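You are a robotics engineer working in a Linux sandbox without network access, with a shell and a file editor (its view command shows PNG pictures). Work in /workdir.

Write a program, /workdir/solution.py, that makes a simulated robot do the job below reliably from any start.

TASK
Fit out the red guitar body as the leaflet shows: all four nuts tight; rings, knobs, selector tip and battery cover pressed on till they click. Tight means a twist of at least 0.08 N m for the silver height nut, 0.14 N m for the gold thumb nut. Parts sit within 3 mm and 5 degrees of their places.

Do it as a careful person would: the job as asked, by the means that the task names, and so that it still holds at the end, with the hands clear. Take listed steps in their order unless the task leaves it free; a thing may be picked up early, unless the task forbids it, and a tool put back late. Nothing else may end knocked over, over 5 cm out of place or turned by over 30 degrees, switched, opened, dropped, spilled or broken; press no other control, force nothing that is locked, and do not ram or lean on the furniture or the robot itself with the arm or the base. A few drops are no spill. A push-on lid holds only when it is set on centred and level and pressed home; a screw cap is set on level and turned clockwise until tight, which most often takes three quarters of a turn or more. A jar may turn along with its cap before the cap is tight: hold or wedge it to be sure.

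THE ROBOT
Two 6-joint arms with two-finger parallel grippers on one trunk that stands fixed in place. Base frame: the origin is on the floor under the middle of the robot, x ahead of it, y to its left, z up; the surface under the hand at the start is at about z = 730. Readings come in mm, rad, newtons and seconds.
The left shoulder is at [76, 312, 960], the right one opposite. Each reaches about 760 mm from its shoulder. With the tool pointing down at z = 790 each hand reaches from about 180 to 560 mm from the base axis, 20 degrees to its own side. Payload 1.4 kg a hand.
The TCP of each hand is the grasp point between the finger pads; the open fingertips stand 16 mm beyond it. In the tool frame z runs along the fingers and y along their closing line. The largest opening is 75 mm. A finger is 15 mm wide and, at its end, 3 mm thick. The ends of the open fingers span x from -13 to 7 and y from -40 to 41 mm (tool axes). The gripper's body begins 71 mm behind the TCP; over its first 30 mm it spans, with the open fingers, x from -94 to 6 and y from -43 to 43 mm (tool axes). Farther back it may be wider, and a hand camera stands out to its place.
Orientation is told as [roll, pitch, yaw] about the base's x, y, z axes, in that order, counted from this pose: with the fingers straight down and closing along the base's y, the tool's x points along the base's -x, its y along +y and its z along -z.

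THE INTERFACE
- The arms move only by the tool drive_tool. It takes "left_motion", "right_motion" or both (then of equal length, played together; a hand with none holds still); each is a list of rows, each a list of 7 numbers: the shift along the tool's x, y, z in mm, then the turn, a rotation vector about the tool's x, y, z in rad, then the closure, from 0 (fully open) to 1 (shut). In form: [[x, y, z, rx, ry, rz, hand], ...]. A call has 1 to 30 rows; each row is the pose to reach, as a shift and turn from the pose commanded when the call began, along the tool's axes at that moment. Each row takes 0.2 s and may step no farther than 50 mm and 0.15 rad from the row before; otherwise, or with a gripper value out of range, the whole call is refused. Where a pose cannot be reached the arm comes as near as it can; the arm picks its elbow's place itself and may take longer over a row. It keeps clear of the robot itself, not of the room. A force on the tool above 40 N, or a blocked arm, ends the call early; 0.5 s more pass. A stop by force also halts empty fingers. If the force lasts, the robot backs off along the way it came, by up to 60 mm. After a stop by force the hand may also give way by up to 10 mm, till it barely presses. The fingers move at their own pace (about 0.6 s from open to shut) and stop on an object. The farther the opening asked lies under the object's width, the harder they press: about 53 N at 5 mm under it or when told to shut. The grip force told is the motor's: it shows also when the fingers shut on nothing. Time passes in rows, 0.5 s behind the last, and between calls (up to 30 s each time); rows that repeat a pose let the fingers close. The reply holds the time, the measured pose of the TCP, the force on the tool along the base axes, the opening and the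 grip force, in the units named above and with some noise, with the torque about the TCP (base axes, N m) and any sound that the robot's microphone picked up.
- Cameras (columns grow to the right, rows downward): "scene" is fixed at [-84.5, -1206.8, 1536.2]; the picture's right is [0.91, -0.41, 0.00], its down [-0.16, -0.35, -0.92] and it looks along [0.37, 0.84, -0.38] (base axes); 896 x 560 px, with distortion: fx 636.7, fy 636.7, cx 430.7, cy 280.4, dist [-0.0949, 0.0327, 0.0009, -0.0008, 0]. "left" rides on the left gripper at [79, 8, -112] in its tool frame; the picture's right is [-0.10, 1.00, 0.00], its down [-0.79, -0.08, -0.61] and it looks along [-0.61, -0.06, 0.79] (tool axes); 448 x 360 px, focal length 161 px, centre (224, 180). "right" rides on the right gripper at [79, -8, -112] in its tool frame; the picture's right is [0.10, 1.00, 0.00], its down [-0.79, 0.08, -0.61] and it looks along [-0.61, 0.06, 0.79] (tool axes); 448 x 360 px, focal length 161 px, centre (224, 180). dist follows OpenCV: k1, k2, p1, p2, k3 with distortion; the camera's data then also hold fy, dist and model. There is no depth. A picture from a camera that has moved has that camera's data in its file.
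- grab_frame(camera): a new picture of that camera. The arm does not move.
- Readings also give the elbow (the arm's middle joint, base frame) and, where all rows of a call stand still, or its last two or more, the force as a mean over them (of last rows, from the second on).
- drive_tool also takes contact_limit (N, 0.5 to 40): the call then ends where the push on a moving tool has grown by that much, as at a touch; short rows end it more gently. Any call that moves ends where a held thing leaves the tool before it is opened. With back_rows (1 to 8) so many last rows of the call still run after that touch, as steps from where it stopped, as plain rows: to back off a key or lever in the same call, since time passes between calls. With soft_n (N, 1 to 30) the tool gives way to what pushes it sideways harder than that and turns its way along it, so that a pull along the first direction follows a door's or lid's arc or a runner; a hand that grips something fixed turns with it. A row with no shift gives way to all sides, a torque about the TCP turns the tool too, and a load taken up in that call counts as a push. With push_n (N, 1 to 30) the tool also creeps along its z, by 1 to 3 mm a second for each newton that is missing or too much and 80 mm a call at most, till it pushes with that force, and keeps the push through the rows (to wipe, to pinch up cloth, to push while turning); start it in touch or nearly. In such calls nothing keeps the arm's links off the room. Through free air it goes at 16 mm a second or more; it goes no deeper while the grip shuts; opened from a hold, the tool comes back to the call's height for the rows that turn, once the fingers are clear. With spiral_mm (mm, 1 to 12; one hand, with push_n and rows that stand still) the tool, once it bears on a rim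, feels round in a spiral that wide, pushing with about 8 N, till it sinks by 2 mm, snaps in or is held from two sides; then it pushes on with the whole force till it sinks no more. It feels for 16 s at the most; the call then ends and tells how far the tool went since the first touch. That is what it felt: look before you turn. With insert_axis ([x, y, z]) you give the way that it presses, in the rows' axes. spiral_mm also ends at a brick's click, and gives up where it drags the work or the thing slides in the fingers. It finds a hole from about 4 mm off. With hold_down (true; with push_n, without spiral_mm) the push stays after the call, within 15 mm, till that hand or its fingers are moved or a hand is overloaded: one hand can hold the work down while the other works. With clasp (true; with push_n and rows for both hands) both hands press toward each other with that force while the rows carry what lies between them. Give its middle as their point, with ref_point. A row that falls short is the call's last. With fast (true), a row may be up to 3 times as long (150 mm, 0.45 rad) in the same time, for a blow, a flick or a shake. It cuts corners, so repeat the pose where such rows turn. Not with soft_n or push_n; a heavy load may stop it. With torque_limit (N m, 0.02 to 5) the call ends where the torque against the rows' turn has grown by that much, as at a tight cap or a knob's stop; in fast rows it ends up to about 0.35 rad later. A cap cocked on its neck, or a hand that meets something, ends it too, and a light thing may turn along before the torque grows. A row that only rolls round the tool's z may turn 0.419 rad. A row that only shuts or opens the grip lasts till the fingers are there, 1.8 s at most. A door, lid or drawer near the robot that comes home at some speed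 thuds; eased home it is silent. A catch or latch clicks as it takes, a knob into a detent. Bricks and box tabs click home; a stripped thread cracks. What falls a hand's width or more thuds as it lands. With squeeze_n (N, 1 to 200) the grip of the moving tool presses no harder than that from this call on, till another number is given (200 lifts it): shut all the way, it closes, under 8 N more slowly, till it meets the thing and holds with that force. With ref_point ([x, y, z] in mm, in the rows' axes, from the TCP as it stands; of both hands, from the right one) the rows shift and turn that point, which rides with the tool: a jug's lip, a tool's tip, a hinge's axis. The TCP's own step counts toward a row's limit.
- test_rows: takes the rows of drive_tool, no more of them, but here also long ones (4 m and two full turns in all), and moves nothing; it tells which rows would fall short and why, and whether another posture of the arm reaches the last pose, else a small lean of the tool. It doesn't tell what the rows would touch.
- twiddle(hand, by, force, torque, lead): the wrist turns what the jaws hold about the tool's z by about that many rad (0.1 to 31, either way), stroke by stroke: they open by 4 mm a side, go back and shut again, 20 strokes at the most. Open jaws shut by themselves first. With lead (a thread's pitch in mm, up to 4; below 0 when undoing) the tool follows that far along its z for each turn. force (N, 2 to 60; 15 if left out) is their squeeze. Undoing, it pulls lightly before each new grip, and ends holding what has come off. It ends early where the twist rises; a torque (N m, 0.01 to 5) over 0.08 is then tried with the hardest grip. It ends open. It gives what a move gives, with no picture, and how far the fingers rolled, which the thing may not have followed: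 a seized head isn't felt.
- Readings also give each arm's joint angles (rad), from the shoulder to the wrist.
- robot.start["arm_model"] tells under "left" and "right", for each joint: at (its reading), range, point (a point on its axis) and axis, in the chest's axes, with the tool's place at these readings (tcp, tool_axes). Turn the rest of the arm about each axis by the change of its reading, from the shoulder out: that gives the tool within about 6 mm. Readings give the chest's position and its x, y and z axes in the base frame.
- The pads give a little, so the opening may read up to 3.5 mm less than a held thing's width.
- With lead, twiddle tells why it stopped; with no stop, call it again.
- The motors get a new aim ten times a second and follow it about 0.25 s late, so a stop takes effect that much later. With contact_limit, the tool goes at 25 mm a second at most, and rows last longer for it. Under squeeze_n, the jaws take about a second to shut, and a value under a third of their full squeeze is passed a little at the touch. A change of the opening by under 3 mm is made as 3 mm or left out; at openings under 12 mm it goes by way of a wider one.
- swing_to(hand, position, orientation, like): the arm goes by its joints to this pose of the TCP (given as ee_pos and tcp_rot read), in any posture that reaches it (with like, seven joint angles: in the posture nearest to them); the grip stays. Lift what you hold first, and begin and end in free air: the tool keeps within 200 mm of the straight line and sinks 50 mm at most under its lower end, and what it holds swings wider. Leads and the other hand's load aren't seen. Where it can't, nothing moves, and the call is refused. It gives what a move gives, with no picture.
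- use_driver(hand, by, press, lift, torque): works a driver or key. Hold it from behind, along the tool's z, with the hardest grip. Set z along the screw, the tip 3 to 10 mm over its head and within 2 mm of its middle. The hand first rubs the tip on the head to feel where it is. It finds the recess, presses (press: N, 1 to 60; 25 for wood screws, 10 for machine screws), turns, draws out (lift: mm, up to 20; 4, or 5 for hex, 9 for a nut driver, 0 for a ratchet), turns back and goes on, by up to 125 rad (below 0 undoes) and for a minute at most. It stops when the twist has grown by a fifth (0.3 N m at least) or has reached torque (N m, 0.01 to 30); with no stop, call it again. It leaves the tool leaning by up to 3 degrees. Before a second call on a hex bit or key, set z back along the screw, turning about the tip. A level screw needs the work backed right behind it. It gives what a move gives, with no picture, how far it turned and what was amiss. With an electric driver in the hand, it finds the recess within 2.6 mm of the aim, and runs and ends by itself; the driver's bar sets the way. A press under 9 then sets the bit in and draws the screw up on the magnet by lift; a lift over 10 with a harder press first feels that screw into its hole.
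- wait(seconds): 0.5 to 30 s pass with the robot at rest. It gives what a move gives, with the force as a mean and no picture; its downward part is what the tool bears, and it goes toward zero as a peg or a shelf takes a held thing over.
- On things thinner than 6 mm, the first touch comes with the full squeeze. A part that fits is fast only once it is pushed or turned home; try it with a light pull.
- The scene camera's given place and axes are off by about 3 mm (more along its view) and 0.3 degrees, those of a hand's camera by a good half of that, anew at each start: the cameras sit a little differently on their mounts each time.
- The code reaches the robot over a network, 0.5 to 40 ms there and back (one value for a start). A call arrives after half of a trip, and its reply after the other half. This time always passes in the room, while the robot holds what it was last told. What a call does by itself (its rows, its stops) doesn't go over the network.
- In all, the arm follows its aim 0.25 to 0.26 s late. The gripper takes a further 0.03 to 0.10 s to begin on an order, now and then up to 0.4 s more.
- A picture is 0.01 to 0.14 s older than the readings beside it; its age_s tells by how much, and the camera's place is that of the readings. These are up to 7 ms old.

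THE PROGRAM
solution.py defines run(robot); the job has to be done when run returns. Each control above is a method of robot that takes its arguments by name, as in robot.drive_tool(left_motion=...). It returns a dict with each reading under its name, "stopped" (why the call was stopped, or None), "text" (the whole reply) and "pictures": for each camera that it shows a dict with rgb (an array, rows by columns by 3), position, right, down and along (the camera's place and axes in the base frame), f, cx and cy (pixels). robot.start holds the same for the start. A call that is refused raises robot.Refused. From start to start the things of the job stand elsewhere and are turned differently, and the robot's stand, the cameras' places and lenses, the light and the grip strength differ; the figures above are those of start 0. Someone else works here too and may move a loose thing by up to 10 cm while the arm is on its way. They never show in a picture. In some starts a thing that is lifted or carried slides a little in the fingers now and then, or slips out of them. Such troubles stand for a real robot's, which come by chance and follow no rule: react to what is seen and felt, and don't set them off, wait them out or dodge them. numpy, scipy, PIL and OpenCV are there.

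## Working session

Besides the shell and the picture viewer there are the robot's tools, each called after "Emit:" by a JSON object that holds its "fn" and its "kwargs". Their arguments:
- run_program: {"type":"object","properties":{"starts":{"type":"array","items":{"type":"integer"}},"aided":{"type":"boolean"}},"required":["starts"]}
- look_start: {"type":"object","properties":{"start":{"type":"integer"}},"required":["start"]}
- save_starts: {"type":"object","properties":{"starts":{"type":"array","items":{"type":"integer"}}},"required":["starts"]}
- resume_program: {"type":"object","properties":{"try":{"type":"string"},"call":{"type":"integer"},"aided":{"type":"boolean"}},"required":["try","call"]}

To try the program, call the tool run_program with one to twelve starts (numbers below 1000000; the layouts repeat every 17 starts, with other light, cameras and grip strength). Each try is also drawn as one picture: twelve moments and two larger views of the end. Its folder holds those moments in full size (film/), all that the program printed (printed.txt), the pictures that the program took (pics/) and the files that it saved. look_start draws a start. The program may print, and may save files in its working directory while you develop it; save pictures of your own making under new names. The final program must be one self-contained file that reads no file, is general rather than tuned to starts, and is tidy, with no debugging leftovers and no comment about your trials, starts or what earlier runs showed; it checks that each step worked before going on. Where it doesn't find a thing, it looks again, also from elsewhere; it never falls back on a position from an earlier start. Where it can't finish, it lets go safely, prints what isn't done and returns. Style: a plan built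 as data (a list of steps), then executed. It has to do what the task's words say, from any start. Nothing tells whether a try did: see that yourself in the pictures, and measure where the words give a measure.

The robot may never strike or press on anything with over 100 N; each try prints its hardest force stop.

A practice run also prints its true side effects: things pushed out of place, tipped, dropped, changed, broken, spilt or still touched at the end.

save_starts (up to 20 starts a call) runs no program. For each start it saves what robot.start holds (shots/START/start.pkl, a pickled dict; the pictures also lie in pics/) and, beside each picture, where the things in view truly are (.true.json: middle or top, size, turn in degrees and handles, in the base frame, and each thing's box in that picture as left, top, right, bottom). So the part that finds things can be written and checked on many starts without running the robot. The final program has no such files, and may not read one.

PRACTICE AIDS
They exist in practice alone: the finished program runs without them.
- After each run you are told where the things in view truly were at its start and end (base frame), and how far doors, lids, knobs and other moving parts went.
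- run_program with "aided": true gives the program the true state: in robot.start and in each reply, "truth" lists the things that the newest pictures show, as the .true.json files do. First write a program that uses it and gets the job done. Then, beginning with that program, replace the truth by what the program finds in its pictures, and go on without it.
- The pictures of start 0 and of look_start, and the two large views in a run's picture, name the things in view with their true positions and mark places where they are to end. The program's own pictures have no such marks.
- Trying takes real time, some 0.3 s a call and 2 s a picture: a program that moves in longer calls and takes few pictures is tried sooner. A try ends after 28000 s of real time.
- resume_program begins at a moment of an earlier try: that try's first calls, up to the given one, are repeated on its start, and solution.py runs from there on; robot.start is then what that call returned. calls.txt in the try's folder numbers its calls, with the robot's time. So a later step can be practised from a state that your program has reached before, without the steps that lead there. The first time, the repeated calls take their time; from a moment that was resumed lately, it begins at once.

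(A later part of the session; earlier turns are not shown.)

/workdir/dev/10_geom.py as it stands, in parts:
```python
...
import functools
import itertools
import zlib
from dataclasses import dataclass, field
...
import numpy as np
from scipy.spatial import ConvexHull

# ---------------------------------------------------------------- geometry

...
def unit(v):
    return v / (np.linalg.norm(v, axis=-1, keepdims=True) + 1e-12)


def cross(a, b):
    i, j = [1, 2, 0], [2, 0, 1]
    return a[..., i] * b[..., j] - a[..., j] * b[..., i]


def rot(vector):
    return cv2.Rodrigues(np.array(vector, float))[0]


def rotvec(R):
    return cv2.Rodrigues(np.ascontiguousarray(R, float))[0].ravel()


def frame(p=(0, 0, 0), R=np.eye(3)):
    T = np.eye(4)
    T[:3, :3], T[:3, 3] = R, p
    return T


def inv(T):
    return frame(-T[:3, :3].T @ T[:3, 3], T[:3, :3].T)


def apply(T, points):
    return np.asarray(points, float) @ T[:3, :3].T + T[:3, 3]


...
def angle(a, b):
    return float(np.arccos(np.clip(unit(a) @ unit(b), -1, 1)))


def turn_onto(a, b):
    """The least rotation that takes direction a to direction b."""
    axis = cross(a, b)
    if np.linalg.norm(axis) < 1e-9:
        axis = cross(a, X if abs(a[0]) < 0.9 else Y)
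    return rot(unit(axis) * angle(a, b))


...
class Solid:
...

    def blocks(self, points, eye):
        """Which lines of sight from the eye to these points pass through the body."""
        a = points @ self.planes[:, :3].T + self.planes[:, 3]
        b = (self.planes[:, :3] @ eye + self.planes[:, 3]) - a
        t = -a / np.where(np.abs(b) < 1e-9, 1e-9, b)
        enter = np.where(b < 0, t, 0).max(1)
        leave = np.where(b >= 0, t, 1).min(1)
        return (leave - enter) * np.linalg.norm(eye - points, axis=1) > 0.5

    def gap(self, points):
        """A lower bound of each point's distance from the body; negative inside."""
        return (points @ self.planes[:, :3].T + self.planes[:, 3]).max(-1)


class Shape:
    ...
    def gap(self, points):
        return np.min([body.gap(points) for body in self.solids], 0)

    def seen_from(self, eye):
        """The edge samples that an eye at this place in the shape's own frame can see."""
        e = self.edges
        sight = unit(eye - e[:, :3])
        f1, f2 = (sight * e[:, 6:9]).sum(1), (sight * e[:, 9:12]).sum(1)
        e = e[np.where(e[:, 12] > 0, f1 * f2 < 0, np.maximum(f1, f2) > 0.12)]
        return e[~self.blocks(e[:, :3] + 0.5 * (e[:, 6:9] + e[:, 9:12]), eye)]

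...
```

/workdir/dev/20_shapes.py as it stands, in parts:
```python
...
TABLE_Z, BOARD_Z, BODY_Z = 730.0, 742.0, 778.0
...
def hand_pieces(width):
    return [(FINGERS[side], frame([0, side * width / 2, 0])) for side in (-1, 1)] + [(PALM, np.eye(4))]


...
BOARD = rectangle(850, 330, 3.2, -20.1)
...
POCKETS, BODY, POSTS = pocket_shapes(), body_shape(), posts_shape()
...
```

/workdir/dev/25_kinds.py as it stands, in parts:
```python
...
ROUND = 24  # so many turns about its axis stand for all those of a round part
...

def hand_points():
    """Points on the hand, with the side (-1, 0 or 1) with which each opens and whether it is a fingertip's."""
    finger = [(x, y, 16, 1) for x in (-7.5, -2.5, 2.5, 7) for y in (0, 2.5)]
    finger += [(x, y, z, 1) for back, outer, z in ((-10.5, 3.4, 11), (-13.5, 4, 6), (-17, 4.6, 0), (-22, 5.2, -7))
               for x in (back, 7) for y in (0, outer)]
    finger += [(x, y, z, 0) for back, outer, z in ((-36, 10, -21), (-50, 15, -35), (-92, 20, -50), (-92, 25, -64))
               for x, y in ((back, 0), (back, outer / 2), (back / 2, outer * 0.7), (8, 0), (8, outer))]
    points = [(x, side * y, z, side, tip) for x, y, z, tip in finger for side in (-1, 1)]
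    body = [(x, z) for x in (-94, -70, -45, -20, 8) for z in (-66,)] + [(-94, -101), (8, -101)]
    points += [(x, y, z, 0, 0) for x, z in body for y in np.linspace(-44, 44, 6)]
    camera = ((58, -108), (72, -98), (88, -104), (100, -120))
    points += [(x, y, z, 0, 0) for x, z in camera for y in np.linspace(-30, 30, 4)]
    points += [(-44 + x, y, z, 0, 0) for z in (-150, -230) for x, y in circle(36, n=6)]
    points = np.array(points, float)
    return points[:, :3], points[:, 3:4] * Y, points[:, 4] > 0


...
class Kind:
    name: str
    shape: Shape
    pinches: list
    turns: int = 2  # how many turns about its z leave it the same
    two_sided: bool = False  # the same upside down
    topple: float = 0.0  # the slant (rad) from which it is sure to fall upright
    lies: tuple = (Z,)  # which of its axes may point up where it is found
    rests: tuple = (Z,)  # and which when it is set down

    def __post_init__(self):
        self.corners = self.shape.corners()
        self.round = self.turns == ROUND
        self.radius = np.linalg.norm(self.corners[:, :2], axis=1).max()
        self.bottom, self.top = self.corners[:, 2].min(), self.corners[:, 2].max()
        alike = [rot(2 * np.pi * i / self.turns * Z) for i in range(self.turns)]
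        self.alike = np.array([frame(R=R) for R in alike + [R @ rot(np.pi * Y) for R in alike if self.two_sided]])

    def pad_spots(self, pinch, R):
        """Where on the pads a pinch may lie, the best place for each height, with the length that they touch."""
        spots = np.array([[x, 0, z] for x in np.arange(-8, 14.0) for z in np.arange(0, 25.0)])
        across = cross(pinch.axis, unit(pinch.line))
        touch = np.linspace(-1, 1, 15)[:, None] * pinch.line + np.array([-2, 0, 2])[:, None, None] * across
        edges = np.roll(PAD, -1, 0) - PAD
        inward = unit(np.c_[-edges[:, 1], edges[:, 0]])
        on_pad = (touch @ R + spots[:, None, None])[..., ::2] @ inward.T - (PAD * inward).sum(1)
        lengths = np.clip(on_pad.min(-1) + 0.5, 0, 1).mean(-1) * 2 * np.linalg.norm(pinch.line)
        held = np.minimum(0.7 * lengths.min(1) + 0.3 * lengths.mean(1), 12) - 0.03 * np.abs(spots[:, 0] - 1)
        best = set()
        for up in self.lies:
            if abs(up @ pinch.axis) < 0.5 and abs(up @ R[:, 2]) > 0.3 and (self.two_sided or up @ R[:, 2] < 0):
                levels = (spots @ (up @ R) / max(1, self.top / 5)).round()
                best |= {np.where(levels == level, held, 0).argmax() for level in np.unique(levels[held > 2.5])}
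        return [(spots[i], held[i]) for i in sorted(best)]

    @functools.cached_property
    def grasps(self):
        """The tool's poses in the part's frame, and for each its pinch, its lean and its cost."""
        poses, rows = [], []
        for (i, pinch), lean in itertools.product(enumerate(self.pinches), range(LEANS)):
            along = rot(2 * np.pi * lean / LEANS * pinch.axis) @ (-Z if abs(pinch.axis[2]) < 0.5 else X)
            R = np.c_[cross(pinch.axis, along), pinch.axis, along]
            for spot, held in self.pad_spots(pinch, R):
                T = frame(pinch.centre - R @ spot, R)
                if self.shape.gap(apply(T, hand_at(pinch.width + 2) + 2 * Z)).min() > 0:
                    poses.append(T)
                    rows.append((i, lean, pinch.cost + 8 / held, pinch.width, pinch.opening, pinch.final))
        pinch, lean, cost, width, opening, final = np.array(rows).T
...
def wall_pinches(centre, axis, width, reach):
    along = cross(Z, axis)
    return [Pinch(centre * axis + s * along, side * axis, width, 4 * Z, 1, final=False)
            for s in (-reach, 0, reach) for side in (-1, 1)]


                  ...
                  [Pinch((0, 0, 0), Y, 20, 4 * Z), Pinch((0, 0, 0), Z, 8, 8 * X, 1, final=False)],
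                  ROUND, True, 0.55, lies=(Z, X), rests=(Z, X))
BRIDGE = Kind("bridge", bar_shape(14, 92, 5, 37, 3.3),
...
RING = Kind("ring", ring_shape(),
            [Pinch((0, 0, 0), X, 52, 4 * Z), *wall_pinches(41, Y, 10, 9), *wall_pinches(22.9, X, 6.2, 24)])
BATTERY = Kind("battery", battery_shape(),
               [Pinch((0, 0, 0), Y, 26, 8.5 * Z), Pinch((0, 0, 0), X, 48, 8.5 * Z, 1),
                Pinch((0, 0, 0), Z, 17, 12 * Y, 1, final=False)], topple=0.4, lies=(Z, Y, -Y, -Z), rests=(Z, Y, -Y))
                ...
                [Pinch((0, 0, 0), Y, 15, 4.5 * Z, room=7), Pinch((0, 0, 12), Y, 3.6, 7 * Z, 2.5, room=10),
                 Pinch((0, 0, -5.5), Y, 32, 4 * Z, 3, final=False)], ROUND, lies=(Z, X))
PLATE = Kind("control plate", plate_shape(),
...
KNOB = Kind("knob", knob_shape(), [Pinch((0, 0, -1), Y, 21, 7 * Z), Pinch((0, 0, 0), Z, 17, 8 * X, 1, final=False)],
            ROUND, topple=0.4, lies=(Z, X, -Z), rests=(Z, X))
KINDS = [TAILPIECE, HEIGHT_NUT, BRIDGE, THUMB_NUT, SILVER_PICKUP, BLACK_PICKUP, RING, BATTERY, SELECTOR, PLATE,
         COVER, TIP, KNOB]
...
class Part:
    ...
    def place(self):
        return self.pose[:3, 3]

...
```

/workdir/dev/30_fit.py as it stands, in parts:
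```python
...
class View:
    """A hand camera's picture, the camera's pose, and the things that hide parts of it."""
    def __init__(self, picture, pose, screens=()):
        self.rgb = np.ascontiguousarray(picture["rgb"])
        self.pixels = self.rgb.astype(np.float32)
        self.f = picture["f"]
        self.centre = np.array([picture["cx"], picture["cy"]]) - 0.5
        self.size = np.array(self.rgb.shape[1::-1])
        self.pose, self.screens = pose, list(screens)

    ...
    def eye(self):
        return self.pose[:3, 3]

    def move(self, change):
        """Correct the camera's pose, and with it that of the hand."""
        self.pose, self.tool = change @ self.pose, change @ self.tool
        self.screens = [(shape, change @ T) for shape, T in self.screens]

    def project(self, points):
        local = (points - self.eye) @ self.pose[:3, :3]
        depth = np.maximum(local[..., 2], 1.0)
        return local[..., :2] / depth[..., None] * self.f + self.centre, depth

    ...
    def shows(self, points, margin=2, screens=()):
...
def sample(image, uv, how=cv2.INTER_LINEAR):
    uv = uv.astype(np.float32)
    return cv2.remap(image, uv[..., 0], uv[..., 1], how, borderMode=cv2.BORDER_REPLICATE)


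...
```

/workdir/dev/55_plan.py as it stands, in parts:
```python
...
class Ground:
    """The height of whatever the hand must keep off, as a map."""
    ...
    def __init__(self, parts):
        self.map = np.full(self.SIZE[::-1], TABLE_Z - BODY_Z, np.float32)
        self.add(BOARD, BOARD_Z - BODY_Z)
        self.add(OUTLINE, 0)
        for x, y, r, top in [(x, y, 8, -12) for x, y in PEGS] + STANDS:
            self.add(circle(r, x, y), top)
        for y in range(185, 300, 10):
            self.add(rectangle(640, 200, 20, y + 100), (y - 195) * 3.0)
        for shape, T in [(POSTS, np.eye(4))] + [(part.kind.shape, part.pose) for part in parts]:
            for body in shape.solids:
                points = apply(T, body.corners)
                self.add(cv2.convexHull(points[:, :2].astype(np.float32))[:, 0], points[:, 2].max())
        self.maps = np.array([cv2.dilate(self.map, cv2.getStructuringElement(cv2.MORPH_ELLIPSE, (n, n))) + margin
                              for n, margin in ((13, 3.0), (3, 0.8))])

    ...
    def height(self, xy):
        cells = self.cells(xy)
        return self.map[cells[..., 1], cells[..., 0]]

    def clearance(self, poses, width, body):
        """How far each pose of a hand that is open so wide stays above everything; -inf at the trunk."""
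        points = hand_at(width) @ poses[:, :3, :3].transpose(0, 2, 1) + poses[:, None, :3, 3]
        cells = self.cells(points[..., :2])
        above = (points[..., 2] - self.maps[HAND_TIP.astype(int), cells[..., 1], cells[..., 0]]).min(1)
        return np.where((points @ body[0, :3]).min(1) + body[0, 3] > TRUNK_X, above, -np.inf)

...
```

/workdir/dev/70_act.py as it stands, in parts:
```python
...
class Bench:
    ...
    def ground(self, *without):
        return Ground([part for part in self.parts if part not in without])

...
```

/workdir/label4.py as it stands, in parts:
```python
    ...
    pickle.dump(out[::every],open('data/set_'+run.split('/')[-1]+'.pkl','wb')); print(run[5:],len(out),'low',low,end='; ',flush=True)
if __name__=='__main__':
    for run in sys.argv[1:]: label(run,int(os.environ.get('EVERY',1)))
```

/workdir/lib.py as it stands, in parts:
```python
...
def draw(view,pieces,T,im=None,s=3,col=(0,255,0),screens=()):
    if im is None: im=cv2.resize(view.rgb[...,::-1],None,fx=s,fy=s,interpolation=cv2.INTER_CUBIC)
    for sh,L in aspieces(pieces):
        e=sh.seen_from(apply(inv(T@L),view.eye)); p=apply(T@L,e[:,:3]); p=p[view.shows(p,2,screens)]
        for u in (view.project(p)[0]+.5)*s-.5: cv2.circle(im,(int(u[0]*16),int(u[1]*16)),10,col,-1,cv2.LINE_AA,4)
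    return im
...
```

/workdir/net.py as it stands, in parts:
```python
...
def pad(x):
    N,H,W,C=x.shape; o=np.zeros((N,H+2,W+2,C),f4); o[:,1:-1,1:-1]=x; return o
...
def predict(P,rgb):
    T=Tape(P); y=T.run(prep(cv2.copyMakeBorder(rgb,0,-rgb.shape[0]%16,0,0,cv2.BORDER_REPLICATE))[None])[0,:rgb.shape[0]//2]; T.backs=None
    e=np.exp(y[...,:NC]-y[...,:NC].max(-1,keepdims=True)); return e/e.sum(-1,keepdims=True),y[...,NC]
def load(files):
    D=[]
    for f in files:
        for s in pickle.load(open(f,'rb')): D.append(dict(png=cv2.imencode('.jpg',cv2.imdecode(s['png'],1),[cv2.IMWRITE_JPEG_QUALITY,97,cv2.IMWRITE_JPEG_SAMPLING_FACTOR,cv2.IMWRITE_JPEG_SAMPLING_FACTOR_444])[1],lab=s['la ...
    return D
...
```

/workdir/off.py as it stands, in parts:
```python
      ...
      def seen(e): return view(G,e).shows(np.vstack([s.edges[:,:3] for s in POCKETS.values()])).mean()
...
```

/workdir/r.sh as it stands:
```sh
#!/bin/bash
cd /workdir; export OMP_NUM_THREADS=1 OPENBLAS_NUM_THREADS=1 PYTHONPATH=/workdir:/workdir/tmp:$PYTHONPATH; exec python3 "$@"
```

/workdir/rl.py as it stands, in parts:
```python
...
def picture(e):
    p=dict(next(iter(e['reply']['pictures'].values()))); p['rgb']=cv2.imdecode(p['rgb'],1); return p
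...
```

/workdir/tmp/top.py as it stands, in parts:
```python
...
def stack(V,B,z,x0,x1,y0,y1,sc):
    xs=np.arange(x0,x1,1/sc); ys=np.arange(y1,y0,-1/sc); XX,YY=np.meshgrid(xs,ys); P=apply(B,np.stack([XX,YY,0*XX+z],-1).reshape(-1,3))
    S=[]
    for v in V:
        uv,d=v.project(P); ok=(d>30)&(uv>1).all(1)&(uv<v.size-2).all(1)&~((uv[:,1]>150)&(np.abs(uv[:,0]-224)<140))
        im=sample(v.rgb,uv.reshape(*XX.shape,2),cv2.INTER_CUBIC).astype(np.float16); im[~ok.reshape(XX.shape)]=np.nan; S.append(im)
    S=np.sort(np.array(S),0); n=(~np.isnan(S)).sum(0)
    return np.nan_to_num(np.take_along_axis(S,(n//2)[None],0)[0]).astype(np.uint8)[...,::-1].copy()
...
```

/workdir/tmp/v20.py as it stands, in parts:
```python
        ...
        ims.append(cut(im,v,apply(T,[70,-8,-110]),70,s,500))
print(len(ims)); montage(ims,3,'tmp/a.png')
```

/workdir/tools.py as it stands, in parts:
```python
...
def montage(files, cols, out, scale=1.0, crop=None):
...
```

```bash
cd /workdir; python3 - <<'E'
import re
s=open('dev/10_geom.py').read()
s=s.replace("from scipy.spatial import ConvexHull\n","from scipy.spatial import ConvexHull\nfrom scipy.spatial.transform import Rotation\n")
s=s.replace('''    def blocks(self, points, eye):
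        hidden =''','''    def skin(self, n):
        """About n even samples of the surface: points, and normals as long as the area that each stands for."""
        faces = np.vstack([body.hull.points[body.hull.simplices] for body in self.solids])
        normals = np.vstack([body.hull.equations[:, :3] for body in self.solids])
        area = np.cumsum(np.linalg.norm(cross(faces[:, 1] - faces[:, 0], faces[:, 2] - faces[:, 0]), axis=1)) / 2
        k = np.arange(n)[:, None] + 0.5
        i = np.searchsorted(area, k[:, 0] / n * area[-1])
        u, v = np.sqrt(k * 0.7549 % 1), k * 0.5698 % 1
        points = (1 - u) * faces[i, 0] + u * (1 - v) * faces[i, 1] + u * v * faces[i, 2]
        outside = self.gap(points + 0.3 * normals[i]) > 0
        return points[outside], normals[i][outside] * area[-1] / n

    def blocks(self, points, eye):
        hidden =''')
open('dev/10_geom.py','w').write(s)
s=open('dev/25_kinds.py').read()
s=s.replace('''    rests: tuple = (Z,)  # and which when it is set down
''','''    rests: tuple = (Z,)  # and which when it is set down
    count: int = 1
''')
s=s.replace('''        self.round = self.turns == ROUND
''','''        self.skin, self.facing = self.shape.skin(300)
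        self.area = np.maximum(self.facing @ unit(np.ones(3)), 0).sum()
        self.round = self.turns == ROUND
''')
s=s.replace("ROUND, True, 0.55, lies=(Z, X), rests=(Z, X))","ROUND, True, 0.55, lies=(Z, X), rests=(Z, X), count=2)")
s=s.replace("*wall_pinches(22.9, X, 6.2, 24)])","*wall_pinches(22.9, X, 6.2, 24)], count=2)")
s=s.replace("lies=(Z, X, -Z), rests=(Z, X))\nKINDS","lies=(Z, X, -Z), rests=(Z, X), count=2)\nKINDS")
s=s.replace("final=False)], ROUND, lies=(Z, X))","final=False)], ROUND, lies=(Z, np.array([0.897, 0, 0.442])))")
s=s.replace("for y in np.linspace(-30, 30, 4)]","for y in np.linspace(-22, 22, 4)]")
open('dev/25_kinds.py','w').write(s)
s=open('dev/30_fit.py').read()
s=s.replace('''        self.rgb = np.ascontiguousarray(picture["rgb"])
        self.pixels = self.rgb.astype(np.float32)
''','''        self.rgb = np.ascontiguousarray(picture["rgb"])
        self.pixels = self.rgb.astype(np.float32)
''')
s=s.replace('''    def move(self, change):''','''    @functools.cached_property
    def labels(self):
        return recognise(self.rgb)

    def move(self, change):''')
open('dev/30_fit.py','w').write(s)
E
cat > dev/60_see.py <<'E'


# ---------------------------------------------------------------- recognising and locating the parts

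NET_WIDTHS = (20, 32, 40, 40)
NET_DOWN, NET_UP = (1, 2, 2, 1), (0, 1, 1)  # the residual layers at each level
RANDOM = np.random.default_rng(0)


def recognise(rgb):
    """Label a picture at half its size with a small U-shaped convolutional net.

    The channels are the chance of each kind of part, that of any part, and how far up
    its own axis (0 to 1) the part's visible surface is.
    """
    stream = io.BytesIO(zlib.decompress(base64.b85decode("".join(NET_WEIGHTS.split()))))

    def layer(x, n, size=1):
        scale, bias = np.frombuffer(stream.read(4 * n), "<f2").reshape(2, n).astype(np.float32)
        weights = np.frombuffer(stream.read(size * size * x.shape[2] * n), np.int8).reshape(size, size, -1, n) * scale
        padded = np.pad(x, [(size // 2,) * 2] * 2 + [(0, 0)])
        return bias + sum(padded[i:i + len(x), j:j + x.shape[1]] @ weights[i, j] for i, j in np.ndindex(size, size))

    def residual(x, times):
        for _ in range(times):
            x = x + np.maximum(layer(x, x.shape[2], 3), 0)
        return x

    x = np.sqrt(np.pad(rgb, [(0, -n % 16) for n in rgb.shape[:2]] + [(0, 0)], "edge") / np.float32(255)) * 4 - 2.4
    levels = []
    for n, times in zip(NET_WIDTHS, NET_DOWN):
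        x = np.concatenate([x[i::2, j::2] for i, j in np.ndindex(2, 2)], 2)
        x = residual(np.maximum(layer(x, n, 1 if levels else 3), 0), times)
        levels.append(x)
    for skip, times in zip(levels[-2::-1], NET_UP):
        x = residual(skip + layer(x, skip.shape[2]).repeat(2, 0).repeat(2, 1), times)
    x = layer(x, len(KINDS) + 2)[:rgb.shape[0] // 2, :rgb.shape[1] // 2]
    odds = np.exp(x[..., :-1] - x[..., :-1].max(2, keepdims=True))
    chance = odds[..., 1:] / odds.sum(2, keepdims=True)
    return np.dstack([chance, chance.sum(2), x[..., -1]])


class Chart:
    """How strongly each kind of part has been seen on each spot of the bench; near and new pictures count most."""

    CELL = 4.0

    def __init__(self, ground):
        axes = [np.arange(a, a + n * ground.CELL, self.CELL) for a, n in zip(ground.CORNER, ground.SIZE)]
        self.xy = np.stack(np.meshgrid(*axes), -1)
        self.height = ground.height(self.xy)
        self.bench = self.height < 1
        self.seen = np.zeros((*self.height.shape, len(KINDS)), np.float32)
        self.weight = np.zeros(self.height.shape, np.float32)

    def add(self, view):
        points = np.dstack([self.xy, self.height + 7])
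        distance = np.linalg.norm(points - view.eye, axis=2)
        ok = self.bench & (distance < np.minimum(480, 2.8 * (view.eye[2] - self.height)))
        ok[ok] = view.shows(points[ok], 4, [(BODY, np.eye(4))])
        weight = (200 / distance[ok]) ** 4
        self.weight[ok] = np.minimum(self.weight[ok], 0.6) + weight
        i, j = np.clip(view.project(points[ok])[0] / 2, 0, view.size / 2 - 1).astype(int).T
        self.seen[ok] += (weight / self.weight[ok])[:, None] * (view.labels[j, i, :len(KINDS)] - self.seen[ok])

    def clear(self, place, radius, kinds=slice(None)):
        self.seen[np.linalg.norm(self.xy - place[:2], axis=2) < radius, kinds] = 0

    def spots(self, kind, taken, n):
        """The n likeliest places of this kind, away from those taken, with how much of a part shows there."""
        sigma = 0.5 * kind.radius + 3
        mass = cv2.GaussianBlur(self.seen[..., KINDS.index(kind)], (0, 0), sigma / self.CELL)
        mass *= 2 * np.pi * (sigma ** 2 + 0.25 * kind.radius ** 2) / kind.area
        found = []
        for i in range(len(taken) + n):
            peak = np.unravel_index(mass.argmax(), mass.shape)
            spot = taken[i][:2] if i < len(taken) else self.xy[peak]
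            if i >= len(taken) and mass[peak] > 0.1:
                found.append((np.r_[spot, self.height[peak]], mass[peak]))
            mass[np.linalg.norm(self.xy - spot, axis=2) < kind.radius + 14] = 0
        return found


class Likeness:
    """How well a part at given poses fills what some pictures label as its kind: about 1 at best."""

    def __init__(self, kind, views, place):
        self.kind, self.looks = kind, []
        z = kind.skin[:, 2]
        self.level = np.abs(z) / kind.top if kind.two_sided else (z - kind.bottom) / (kind.top - kind.bottom)
        for view in views:
            labels = view.labels
            own = labels[..., KINDS.index(kind)]
            gain = 1.5 * own + 0.5 * labels[..., -2] - 1 + 0.5 * (labels[..., -2] - own)
            clear = np.ones(own.shape, np.float32)
            for shape, T in view.screens:
                for body in shape.solids:
                    uv, depth = view.project(apply(T, body.corners))
                    if depth.min() > 5:
                        cv2.fillConvexPoly(clear, cv2.convexHull((uv / 2).astype(np.int32)), 0)
            image = np.dstack([np.where(clear > 0, gain, 0.6 * np.maximum(gain, 0)), own, labels[..., -1]])
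            self.looks.append((view, image.astype(np.float32), np.linalg.norm(view.eye - place) ** -2))

    def __call__(self, R, p):
        kind, total = self.kind, 0
        points = kind.skin @ R.transpose(0, 2, 1) + p[:, None]
        for view, image, weight in self.looks:
            area = np.maximum((unit(view.eye - p)[:, None] @ R)[:, 0] @ kind.facing.T, 0) / kind.area
            uv = view.project(points)[0]
            gain, own, level = sample(image, uv / 2 - 0.25).transpose(2, 0, 1)
            inside = ((uv > 0) & (uv < view.size)).all(-1)
            total += weight * (area * inside * (gain - 1.2 * own * np.abs(level - self.level))).sum(1)
        return total / sum(weight for _, _, weight in self.looks)


def evolve(value, R, p, shift, turn, rounds, size=80):
    """A random search for the pose of the highest value, from these poses, in ever smaller steps."""
    for scale in 0.68 ** np.arange(rounds):
        best = np.argsort(-value(R, p))[np.arange(size) % 5]
        step = RANDOM.normal(size=(size, 6)) * scale * (np.arange(size) >= 5)[:, None]
        R, p = Rotation.from_rotvec(step[:, 3:] * turn).as_matrix() @ R[best], p[best] + step[:, :3] * shift
    values = value(R, p)
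    return values.max(), frame(p[values.argmax()], R[values.argmax()])


def locate(kind, views, ground, spot):
    """The pose of a part that lies near a spot, flat or leaning, and how well it matches the pictures."""
    likeness = Likeness(kind, views, spot)
    feet = np.vstack([kind.corners, kind.skin[::3]])

    def value(R, p, effort=0.0):
        points = feet @ R.transpose(0, 2, 1)
        floor = ground.floor(points[..., :2] + p[:, None, :2])
        p[:, 2] = (floor - points[..., 2]).max(1)
        return likeness(R, p) - effort * p[:, 2]

    found = []
    for up in kind.lies:
        R = np.array([rot(yaw * Z) @ turn_onto(up, Z) for yaw in np.arange(360) * 2.4])
        p = spot + RANDOM.normal(size=(len(R), 3)) * (5 + 0.1 * kind.radius)
        score, pose = evolve(value, R, p, 3.0, 0.2 * Z, 7)
        points = apply(pose, feet)
        uneven = np.ptp(ground.floor(points[:, :2])) > 2
        found.append((score - 0.1 * (pose[2, 3] - ground.floor(pose[:2, 3]) > pose[2, 3] - points[:, 2].min() + 2), pose))
        R = Rotation.from_rotvec(RANDOM.normal(size=(300, 3)) * min(0.5, 7 / kind.radius) * [1, 1, 0.3]).as_matrix()
        leaning = functools.partial(value, effort=0.015)
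        _, pose = evolve(leaning, R @ pose[:3, :3], pose[:3, 3] + RANDOM.normal(size=(300, 3)) * 3, 2.5, 4 / kind.radius, 9)
        uneven = uneven or np.ptp(ground.floor(apply(pose, feet)[:, :2])) > 2
        found.append((value(pose[None, :3, :3], pose[None, :3, 3].copy())[0] - (0.02 if uneven else 0.15), pose))
    return max(found, key=lambda entry: entry[0])
E
python3 - <<'E'
s=open('/workdir/dev/10_geom.py').read()
s=s.replace("import itertools\n","import io\nimport itertools\n")
open('/workdir/dev/10_geom.py','w').write(s)
s=open('/workdir/dev/55_plan.py').read()
s=s.replace('''    def clearance(self''','''    def floor(self, xy):
        """The height that surely bears a thing at these places."""
        cells = self.cells(xy)
        return self.eroded[cells[..., 1], cells[..., 0]]

    def clearance(self''')
s=s.replace('''        self.maps = np.array(''','''        self.eroded = cv2.erode(self.map, np.ones((3, 3), np.uint8))
        self.maps = np.array(''')
open('/workdir/dev/55_plan.py','w').write(s)
E
cat > pack.py <<'E'
"pack.py NET.pkl -> dev/95_weights.py"
import pickle,sys,numpy as np,zlib,base64,textwrap
P=pickle.load(open(sys.argv[1],'rb')); out=b''
for W,b in zip(P[::2],P[1::2]):
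    scale=(np.abs(W).max((0,1))/63+1e-6).astype('<f2')
    out+=scale.tobytes()+b.astype('<f2').tobytes()+np.clip((W/scale.astype(np.float32)).round(),-127,127).astype(np.int8).tobytes()
t=base64.b85encode(zlib.compress(out,9)).decode()
open('/workdir/dev/95_weights.py','w').write('\n\n# For each layer of the net: scales and biases (float16), then weights (int8); packed.\nNET_WEIGHTS = """\n'+'\n'.join(t[i:i+120] for i in range(0,len(t),120))+'\n"""\n')
print(len(t))
E
python3 pack.py data/net1_30k.pkl
cat > tmp/t6.py <<'E'
from label4 import *
import net
S=pickle.load(open('data/set_017_start29.pkl','rb')); s=S[9]; im=cv2.imdecode(s['png'],1)
t=time.time(); a=recognise(im); print(time.time()-t,a.dtype); p,h=net.predict(pickle.load(open('data/net1_30k.pkl','rb')),im); print(abs(a[...,:13]-p[...,1:]).max(),abs(a[...,:13]-p[...,1:]).mean(),abs(a[...,-1]-h).mean())
print(len(S),s.keys()); print([(k.name,len(k.skin),int(k.area)) for k in KINDS])
E
./r.sh tmp/t6.py
```

```text
100400
0.0542607307434082 float32
0.093128264 0.00014409029 0.006997761
60 dict_keys(['png', 'lab', 'spots', 'parts', 'camera', 'tool', 'width', 'f', 'cx', 'cy', 'n'])
[('tailpiece', 300, 1960), ('height nut', 300, 304), ('bridge', 300, 1355), ('thumb nut', 300, 397), ('silver pickup', 210, 2954), ('black pickup', 210, 2954), ('ring', 278, 2333), ('battery', 286, 1362), ('selector', 240, 870), ('control plate', 252, 2323), ('battery cover', 188, 2908), ('selector tip', 300, 218), ('knob', 219, 441)]
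```

```bash
cd /workdir; cat > tmp/t7.py <<'E'
from label4 import *
K={k.name:k for k in KINDS}
def mkview(s):
    v=View(dict(rgb=cv2.imdecode(s['png'],1),f=s['f'],cx=s['cx'],cy=s['cy']),s['camera'],[(sh,s['tool']@l) for sh,l in hand_pieces(s['width'])]); v.tool=s['tool']; return v
def err(kind,T,P):
    d=T[:3,3]-P[:3,3]
    if kind.round: a=angle(T[:3,2],P[:3,2]); a=min(a,np.pi-a) if kind.two_sided else a
    else: a=min(np.linalg.norm(rotvec((P@A)[:3,:3].T@T[:3,:3])) for A in list(kind.alike)+([frame(R=rot(np.pi*Y))@A for A in kind.alike] if kind is BATTERY else []))
    return d,np.degrees(a)
def cases(name):
    S=pickle.load(open(f'data/set_{name}.pkl','rb')); V={}; done=[]
    for i,s in enumerate(S):
        for n,P in s['parts']:
            c=apply(inv(s['tool']),P[:3,3])
            if 30<c[2]<85 and np.hypot(*c[:2])<32 and not any(np.linalg.norm(P[:3,3]-d)<5 for d in done):
                done.append(P[:3,3]); others=[(np.linalg.norm(o['camera'][:3,3]-P[:3,3]),j) for j,o in enumerate(S) if np.linalg.norm(o['camera'][:3,3]-s['camera'][:3,3])>120 and any(np.linalg.norm(Q[:3,3]-P[:3,3])<4 for _,Q in o['parts'])]
                others=[j for d,j in sorted(others) if d>230 and mkview(S[j]).shows(P[None,:3,3],15)[0]][:1]
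                yield K[n],P,[mkview(S[j]) for j in [i]+others],[Part(K[m],Q,None) for m,Q in s['parts'] if Q is not P]
if __name__=='__main__':
    rng=np.random.default_rng(0); E=[]; t0=time.time(); ims=[]
    for name in sys.argv[2:]:
        for kind,P,views,rest in cases(name):
            g=Ground(rest); spot=P[:3,3]+rng.normal(0,4,3); views=views[:int(sys.argv[1])]
            sc,T=locate(kind,views,g,spot); d,a=err(kind,T,P); E.append([*d,a,sc])
            if np.linalg.norm(d)>3 or a>(10 if kind.round else 5):
                print(name[4:],kind.name,'T%d'%np.degrees(angle(P[:3,2],Z)),'est T%d'%np.degrees(angle(T[:3,2],Z)),d.round(1),'%d deg %.2f'%(a,sc))
                im=draw(views[0],kind.shape,P,s=5); im=draw(views[0],kind.shape,T,im,5,(0,0,255)); ims.append(cut(im,views[0],P[:3,3],max(24,kind.radius*1.2),5,250))
    E=np.array(E); print(len(E),'median',np.median(np.abs(E),0),'90%',np.percentile(np.abs(E),90,0),'low score',np.sort(E[:,4])[:5],'%.1fs each'%((time.time()-t0)/len(E)))
    if ims: montage(ims[:24],6,'tmp/a.png')
E
./r.sh tmp/t7.py 1 017_start29 017_start31 017_start20 017_start25 017_start27 017_start33 | cut -c1-200
```

```text
start29 black pickup T0 est T16 [ 1.6 -0.9 -1.7] 17 deg 0.85
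start29 selector T0 est T63 [ 2.9  2.2 -4.4] 64 deg 0.57
start31 thumb nut T89 est T0 [ 1.5  2.  -4.1] 89 deg 0.44
start31 battery cover T2 est T0 [-0.2  0.8  1. ] 5 deg 0.59
start31 selector tip T86 est T89 [-0.4  0.9 -0.2] 11 deg 0.62
start31 battery T51 est T89 [ 2.8  5.5 -1.7] 38 deg 0.31
start31 control plate T0 est T0 [-2.3 -2.   0.5] 2 deg 0.91
start20 black pickup T18 est T14 [-0.7  2.  -2.6] 6 deg 0.74
start20 thumb nut T88 est T0 [-1.8  3.2 -3.8] 88 deg 0.44
start20 knob T0 est T89 [2.6 0.5 3. ] 89 deg -0.06
start25 black pickup T16 est T13 [ 0.5  3.7 -0.8] 3 deg 0.50
start25 height nut T57 est T4 [ 0.  -1.2 -5. ] 58 deg 0.41
start25 battery T0 est T0 [ 1.3 -3.   0.8] 1 deg 0.70
start25 selector tip T89 est T89 [ 1.6 -1.   0.3] 171 deg 0.63
start27 height nut T52 est T0 [-1.3  0.8 -6. ] 52 deg 0.62
start27 control plate T11 est T15 [ 8.7  6.7 -5.9] 21 deg 1.02
start33 silver pickup T0 est T0 [2.5 2.9 0.8] 4 deg 0.61
start33 selector T66 est T0 [-6.3  1.7  4.8] 66 deg 0.32
start33 selector tip T88 est T0 [-0.7  0.   3.4] 88 deg 0.46
59 median [0.7  0.79 0.37 0.98 0.63] 90% [ 2.35  2.86  3.82 64.57  0.86] low score [-0.06  0.31  0.32  0.36  0.37] 0.5s each
```

View /workdir/tmp/a.png

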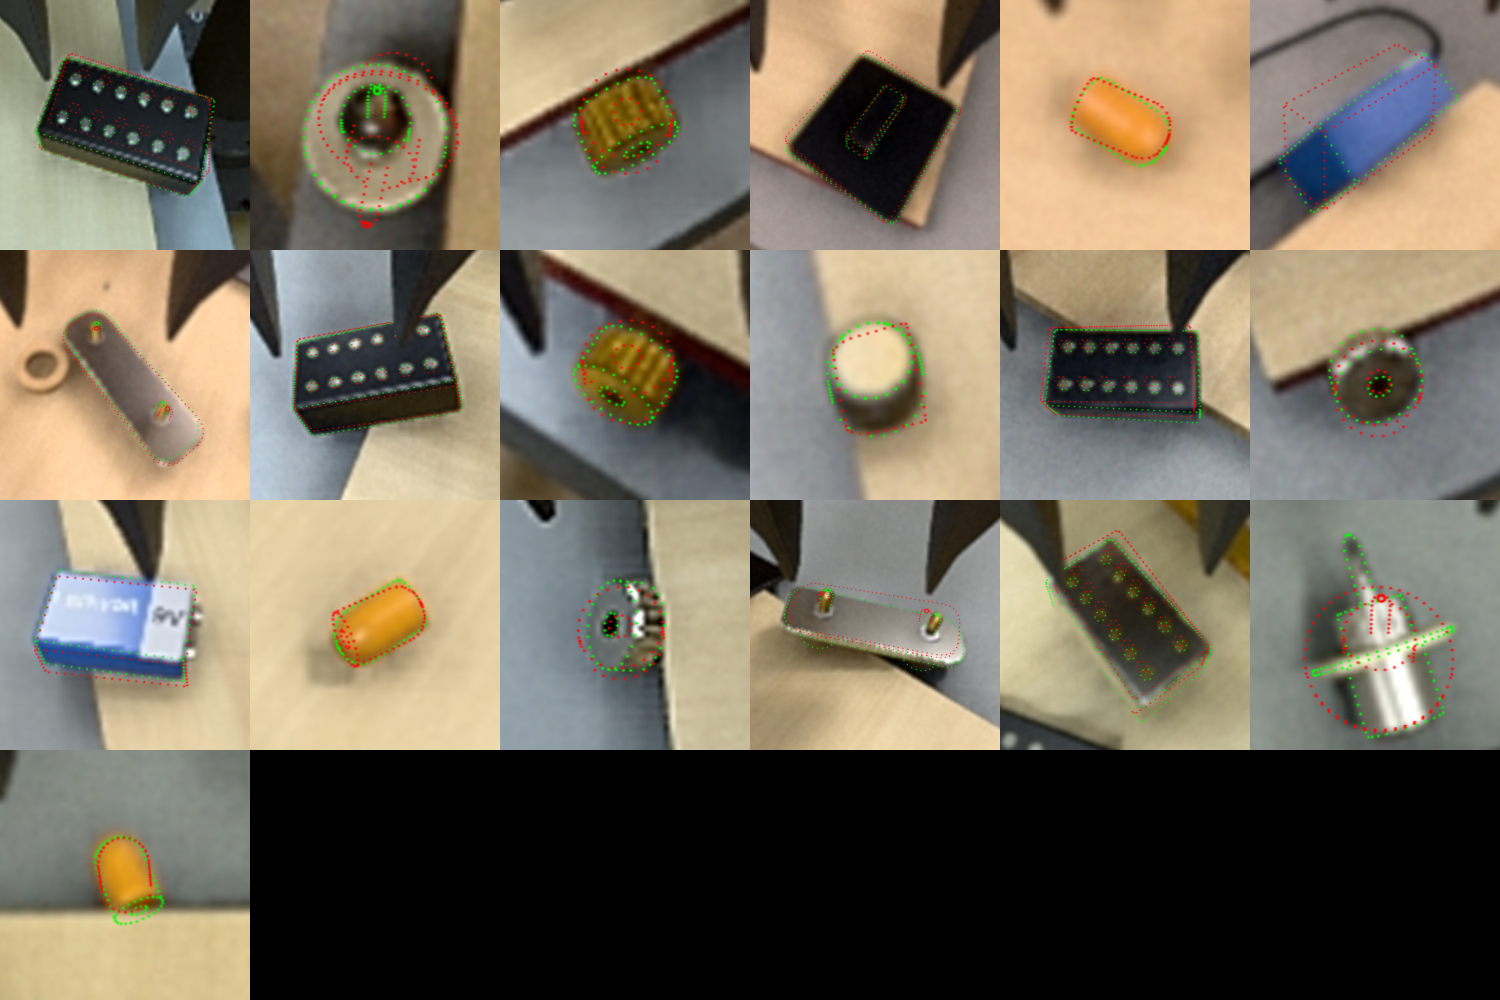

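```bash
cd /workdir; python3 - <<'E'
s=open('dev/60_see.py').read()
a=s.index("class Likeness:")
s=s[:a]+'''class Likeness:
    """How well a part at given poses matches some pictures: their labels (up to 1) and their edges (as much again)."""

    def __init__(self, kind, views, place):
        self.kind, self.looks = kind, []
        z = kind.skin[:, 2]
        self.level = np.abs(z) / kind.top if kind.two_sided else (z - kind.bottom) / (kind.top - kind.bottom)
        for view in views:
            labels = view.labels
            own, other = labels[..., KINDS.index(kind)], labels[..., -2] - labels[..., KINDS.index(kind)]
            uv = np.stack(np.meshgrid(*[np.arange(0.5, n, 2) for n in view.size]), -1)
            middle, depth = view.project(place)
            near = np.linalg.norm(uv - middle, axis=2) < (1.5 * kind.radius + 30) * view.f / depth
            rays, clear = view.rays(uv[near]), np.zeros(own.shape, np.float32)
            beyond = view.eye + rays * ((place[2] + 1 - view.eye[2]) / np.minimum(rays[:, 2], -0.05))[:, None]
            clear[near] = view.shows(beyond, 0, [(BODY, np.eye(4))])
            gain = 2 * own + other - 1
            labels = np.dstack([np.where(clear > 0, gain, 0.6 * np.maximum(gain, 0)), own, labels[..., -1], clear])
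            self.looks.append((view, labels, np.linalg.norm(view.eye - place) ** -2))

    def __call__(self, R, p, blur=None):
        total = sum(weight * (self.filling(view, labels, R, p) + (self.edges(view, labels, R, p, blur) if blur else 0))
                    for view, labels, weight in self.looks)
        return total / sum(weight for _, _, weight in self.looks)

    def filling(self, view, labels, R, p):
        kind = self.kind
        points = kind.skin @ R.transpose(0, 2, 1) + p[:, None]
        area = np.maximum((unit(view.eye - p)[:, None] @ R)[:, 0] @ kind.facing.T, 0) / kind.area
        uv = view.project(points)[0]
        gain, own, level, _ = sample(labels, uv / 2 - 0.25).transpose(2, 0, 1)
        area *= in_sight(view, points, uv)
        return (area * (gain - LEVEL * own * np.abs(level - self.level))).sum(1)

    def edges(self, view, labels, R, p, blur):
        eye = ((view.eye - p)[:, None] @ R)[:, 0]
        e = self.kind.shape.edges
        seen = self.kind.edge_sights[(unit(eye) @ SIGHTS.T).argmax(1)]
        sight = unit(eye[:, None] - e[:, :3])
        f1, f2 = (sight * e[:, 6:9]).sum(-1), (sight * e[:, 9:12]).sum(-1)
        seen = seen & np.where(e[:, 12] > 0, f1 * f2 < 0, np.maximum(f1, f2) > 0.12)
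        i, j = np.nonzero(seen)
        points = (R[i] @ e[j, :3, None])[..., 0] + p[i]
        uv = view.project(points)[0]
        along = view.project(points + 0.1 * (R[i] @ e[j, 3:6, None])[..., 0])[0] - uv
        weight = e[j, 13] * np.linalg.norm(along, axis=1) * in_sight(view, points, uv)
        weight *= sample_list(labels, uv / 2 - 0.25)[:, 3]
        xx, xy, yy = sample_list(view.slopes(blur), uv).T
        dx, dy = unit(along).T
        step = np.maximum(xx * dy * dy - 2 * xy * dx * dy + yy * dx * dx - 0.5 * (xx * dx * dx + 2 * xy * dx * dy + yy * dy * dy), 0)
        found = np.sqrt(step) / (np.sqrt(step) + EDGE_STEP)
        usual = self.kind.edge_length * view.f / np.linalg.norm(view.eye - p, axis=1) * 0.1
        return EDGE * np.bincount(i, weight * (found - EDGE_BASE), len(R)) / usual


LEVEL, EDGE, EDGE_BASE, EDGE_STEP = 1.2, 2.0, 0.3, 12.0


def sample_list(image, uv):
    padded = np.pad(uv, [(0, -len(uv) % 256), (0, 0)])
    return sample(image, padded.reshape(-1, 256, 2)).reshape(len(padded), -1)[:len(uv)] if len(uv) else np.zeros((0, image.shape[2]))


def in_sight(view, points, uv):
    """Which of these points lie in the picture and not behind the board's edge."""
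    share = np.clip((BOARD_Z - BODY_Z - points[..., 2:]) / (view.eye[2] - points[..., 2:]), 0, 1)
    crossing = points[..., :2] + share * (view.eye[:2] - points[..., :2])
    behind = (share[..., 0] > 0.005) & ((crossing > BOARD.min(0)) & (crossing < BOARD.max(0))).all(-1)
    return ((uv > 0) & (uv < view.size)).all(-1) & ~behind


def evolve(value, R, p, shift, turn, blurs, size=60):
    """A random search for the pose of the highest value, from these poses, in ever smaller steps."""
    for i, blur in enumerate(blurs):
        best = np.argsort(-value(R, p, blur))[np.arange(size) % 5]
        step = RANDOM.normal(size=(size, 6)) * 0.72 ** i * (np.arange(size) >= 5)[:, None]
        R, p = Rotation.from_rotvec(step[:, 3:] * turn).as_matrix() @ R[best], p[best] + step[:, :3] * shift
    values = value(R, p, blurs[-1])
    return frame(p[values.argmax()], R[values.argmax()])


def locate(kind, views, ground, spot):
    """The pose of a part that lies near a spot, flat or leaning, and how well it matches the pictures."""
    likeness = Likeness(kind, views, spot)
    feet = np.vstack([kind.corners, kind.skin[::3]])

    def value(R, p, blur, effort=0.0):
        points = feet @ R.transpose(0, 2, 1)
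        p[:, 2] = (ground.floor(points[..., :2] + p[:, None, :2]) - points[..., 2]).max(1)
        return likeness(R, p, blur) - effort * p[:, 2]

    def rated(pose):
        points = apply(pose, feet)
        floor = ground.floor(points[:, :2])
        borne = points[points[:, 2] - floor < 1.0, :2].astype(np.float32)
        tipping = -cv2.pointPolygonTest(cv2.convexHull(borne), pose[:2, 3].tolist(), True)
        return value(pose[None, :3, :3], pose[None, :3, 3].copy(), 0.5)[0] - np.clip(0.03 * (tipping - 1), 0, TIPPING), pose

    found = []
    for up in kind.lies:
        for quarter in range(1 if kind.round and up[2] in (1, -1) else 4 if kind.round else 2):
            R = np.array([rot(yaw * Z) @ turn_onto(up, Z) for yaw in (quarter + np.arange(200) / 200) * np.pi / 2])
            p = spot + RANDOM.normal(size=(len(R), 3)) * (5 + 0.1 * kind.radius)
            found.append(rated(evolve(value, R, p, 3.0, 0.25 * Z, (None, None, None, 1.2, 1.2, 0.5, 0.5, 0.5))))
    for _, pose in sorted(found, key=lambda entry: -entry[0])[:2]:
        for toward in (X, Y, -X, -Y):
            turns = (toward + RANDOM.normal(size=(200, 3)) * 0.6) * min(0.5, 7 / kind.radius) * [1, 1, 0.3]
            R, p = Rotation.from_rotvec(turns).as_matrix() @ pose[:3, :3], pose[:3, 3] + RANDOM.normal(size=(200, 3)) * 3
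            found.append(rated(evolve(functools.partial(value, effort=0.02), R, p, 2.5, 4 / kind.radius,
                                      (None, None, 1.2, 1.2, 1.2, 0.5, 0.5, 0.5, 0.5))))
            found[-1] = (found[-1][0] - LEANING, found[-1][1])
    return max(found, key=lambda entry: entry[0])


TIPPING, LEANING = 0.15, 0.03
'''
open('dev/60_see.py','w').write(s)
s=open('dev/30_fit.py').read()
s=s.replace('''    def move(self, change):''','''    def slopes(self, blur):
        """The structure tensor of the colours (xx, xy, yy), smoothed over so many pixels."""
        if blur not in self.tensors:
            dx, dy = (cv2.Sobel(self.pixels, -1, i, 1 - i, scale=0.125) for i in (1, 0))
            tensor = np.dstack([(dx * dx).sum(2), (dx * dy).sum(2), (dy * dy).sum(2)])
            size = np.sqrt(tensor[..., :1] + tensor[..., 2:])
            ridge = (size / (cv2.dilate(size, np.ones((3, 3), np.uint8))[..., None] + 1e-3)) ** 2
            self.tensors[blur] = cv2.GaussianBlur(tensor * (ridge / (size + EDGE_STEP)) ** 2, (0, 0), blur)
        return self.tensors[blur]

    def move(self, change):''')
s=s.replace("self.pose, self.screens = pose, list(screens)","self.pose, self.screens, self.tensors = pose, list(screens), {}")
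open('dev/30_fit.py','w').write(s)
s=open('dev/60_see.py').read()
s=s.replace("found = np.sqrt(step) / (np.sqrt(step) + EDGE_STEP)","found = np.sqrt(step)")
open('dev/60_see.py','w').write(s)
s=open('dev/25_kinds.py').read()
s=s.replace('''    def pad_spots(''','''    @functools.cached_property
    def edge_sights(self):
        """For each way to look at the part, which of its edge samples it does not hide itself."""
        e = self.shape.edges
        return np.array([~self.shape.blocks(e[:, :3] + 0.7 * (e[:, 6:9] + e[:, 9:12]), 170 * way) for way in SIGHTS])

    @functools.cached_property
    def edge_length(self):
        return np.mean([self.shape.seen_from(170 * way)[:, 13].sum() for way in SIGHTS[::10]])

    def pad_spots(''')
s=s.replace('''

def hand_points():''','''SIGHTS = unit(np.array([rot(2.4 * i * Z) @ [np.sqrt(1 - z * z), 0, z] for i, z in enumerate(np.linspace(-1, 1, 200))]))


def hand_points():''')
open('dev/25_kinds.py','w').write(s)
E
./r.sh tmp/t7.py 1 017_start29 017_start31 017_start20 017_start25 017_start27 017_start33 | cut -c1-200; ./r.sh tmp/t7.py 2 017_start29 017_start31 017_start20 017_start25 017_start27 017_start33 | cut -c1-200
```

```text
start29 control plate T3 est T11 [ 0.7 -0.7  2.4] 8 deg 1.03
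start31 battery T51 est T0 [ 0.7  3.9 -5.9] 51 deg 0.14
start31 control plate T0 est T11 [-1.5 -0.3  1.9] 11 deg 0.95
start27 height nut T52 est T41 [-0.3 -0.5 -0.4] 12 deg 0.68
start33 selector tip T88 est T10 [-1.2  0.2  4.3] 81 deg 0.78
59 median [0.2  0.15 0.37 0.75 0.97] 90% [0.61 0.43 1.03 6.82 1.31] low score [0.14 0.28 0.52 0.57 0.65] 1.2s each
start31 battery T51 est T0 [ 1.2  3.9 -5.9] 51 deg 0.13
start27 height nut T52 est T0 [-1.3  0.4 -6. ] 52 deg 0.33
59 median [0.18 0.16 0.3  0.67 0.95] 90% [0.45 0.4  0.87 3.4  1.27] low score [0.13 0.13 0.3  0.33 0.39] 2.0s each
```

```bash
cd /workdir; python3 - <<'E'
s=open('dev/60_see.py').read()
s=s.replace('''            turns = (toward + RANDOM.normal(size=(200, 3)) * 0.6) * min(0.5, 7 / kind.radius) * [1, 1, 0.3]
            R, p = Rotation.from_rotvec(turns).as_matrix() @ pose[:3, :3], pose[:3, 3] + RANDOM.normal(size=(200, 3)) * 3
''','''            slant = RANDOM.uniform(0.3, 1.0, (400, 1)) ** (1 + kind.radius / 25)
            R = Rotation.from_rotvec(slant * (toward + RANDOM.normal(size=(400, 3)) * 0.3)).as_matrix() @ pose[:3, :3]
            p = pose[:3, 3] + RANDOM.normal(size=(400, 3)) * 3
''')
s=s.replace("effort=0.02), R, p, 2.5, 4 / kind.radius,","effort=0.015), R, p, 2.0, 3.5 / kind.radius,")
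open('dev/60_see.py','w').write(s)
s=open('tmp/t7.py').read()
s=s.replace("'%d deg %.2f'%(a,sc))","'%d deg %.2f'%(a,sc),'true %.2f'%Likeness(kind,views,spot)(P[None,:3,:3],P[None,:3,3],.5)[0])")
open('tmp/t7.py','w').write(s)
E
timeout 560 ./r.sh tmp/t7.py 2 017_start{19,20,21,25,26,27,28,29,30,31,32,33} | cut -c1-200
```

```text
start21 control plate T2 est T7 [ 6.6 -0.1  1.7] 6 deg 0.45 true 0.69
start26 control plate T10 est T26 [-1.5  1.   0.4] 21 deg 0.84 true 0.94
start27 control plate T11 est T20 [ 6.   3.2 -5.4] 25 deg 0.89 true 1.03
start31 battery T51 est T0 [ 3.6  3.8 -5.9] 51 deg 0.12 true 0.51
start32 battery cover T12 est T13 [-2.4 -1.9  3.6] 1 deg 0.95 true 1.14
116 median [0.17 0.16 0.29 0.65 1.  ] 90% [0.48 0.52 0.81 3.65 1.44] low score [0.12 0.12 0.3  0.38 0.39] 2.1s each
```

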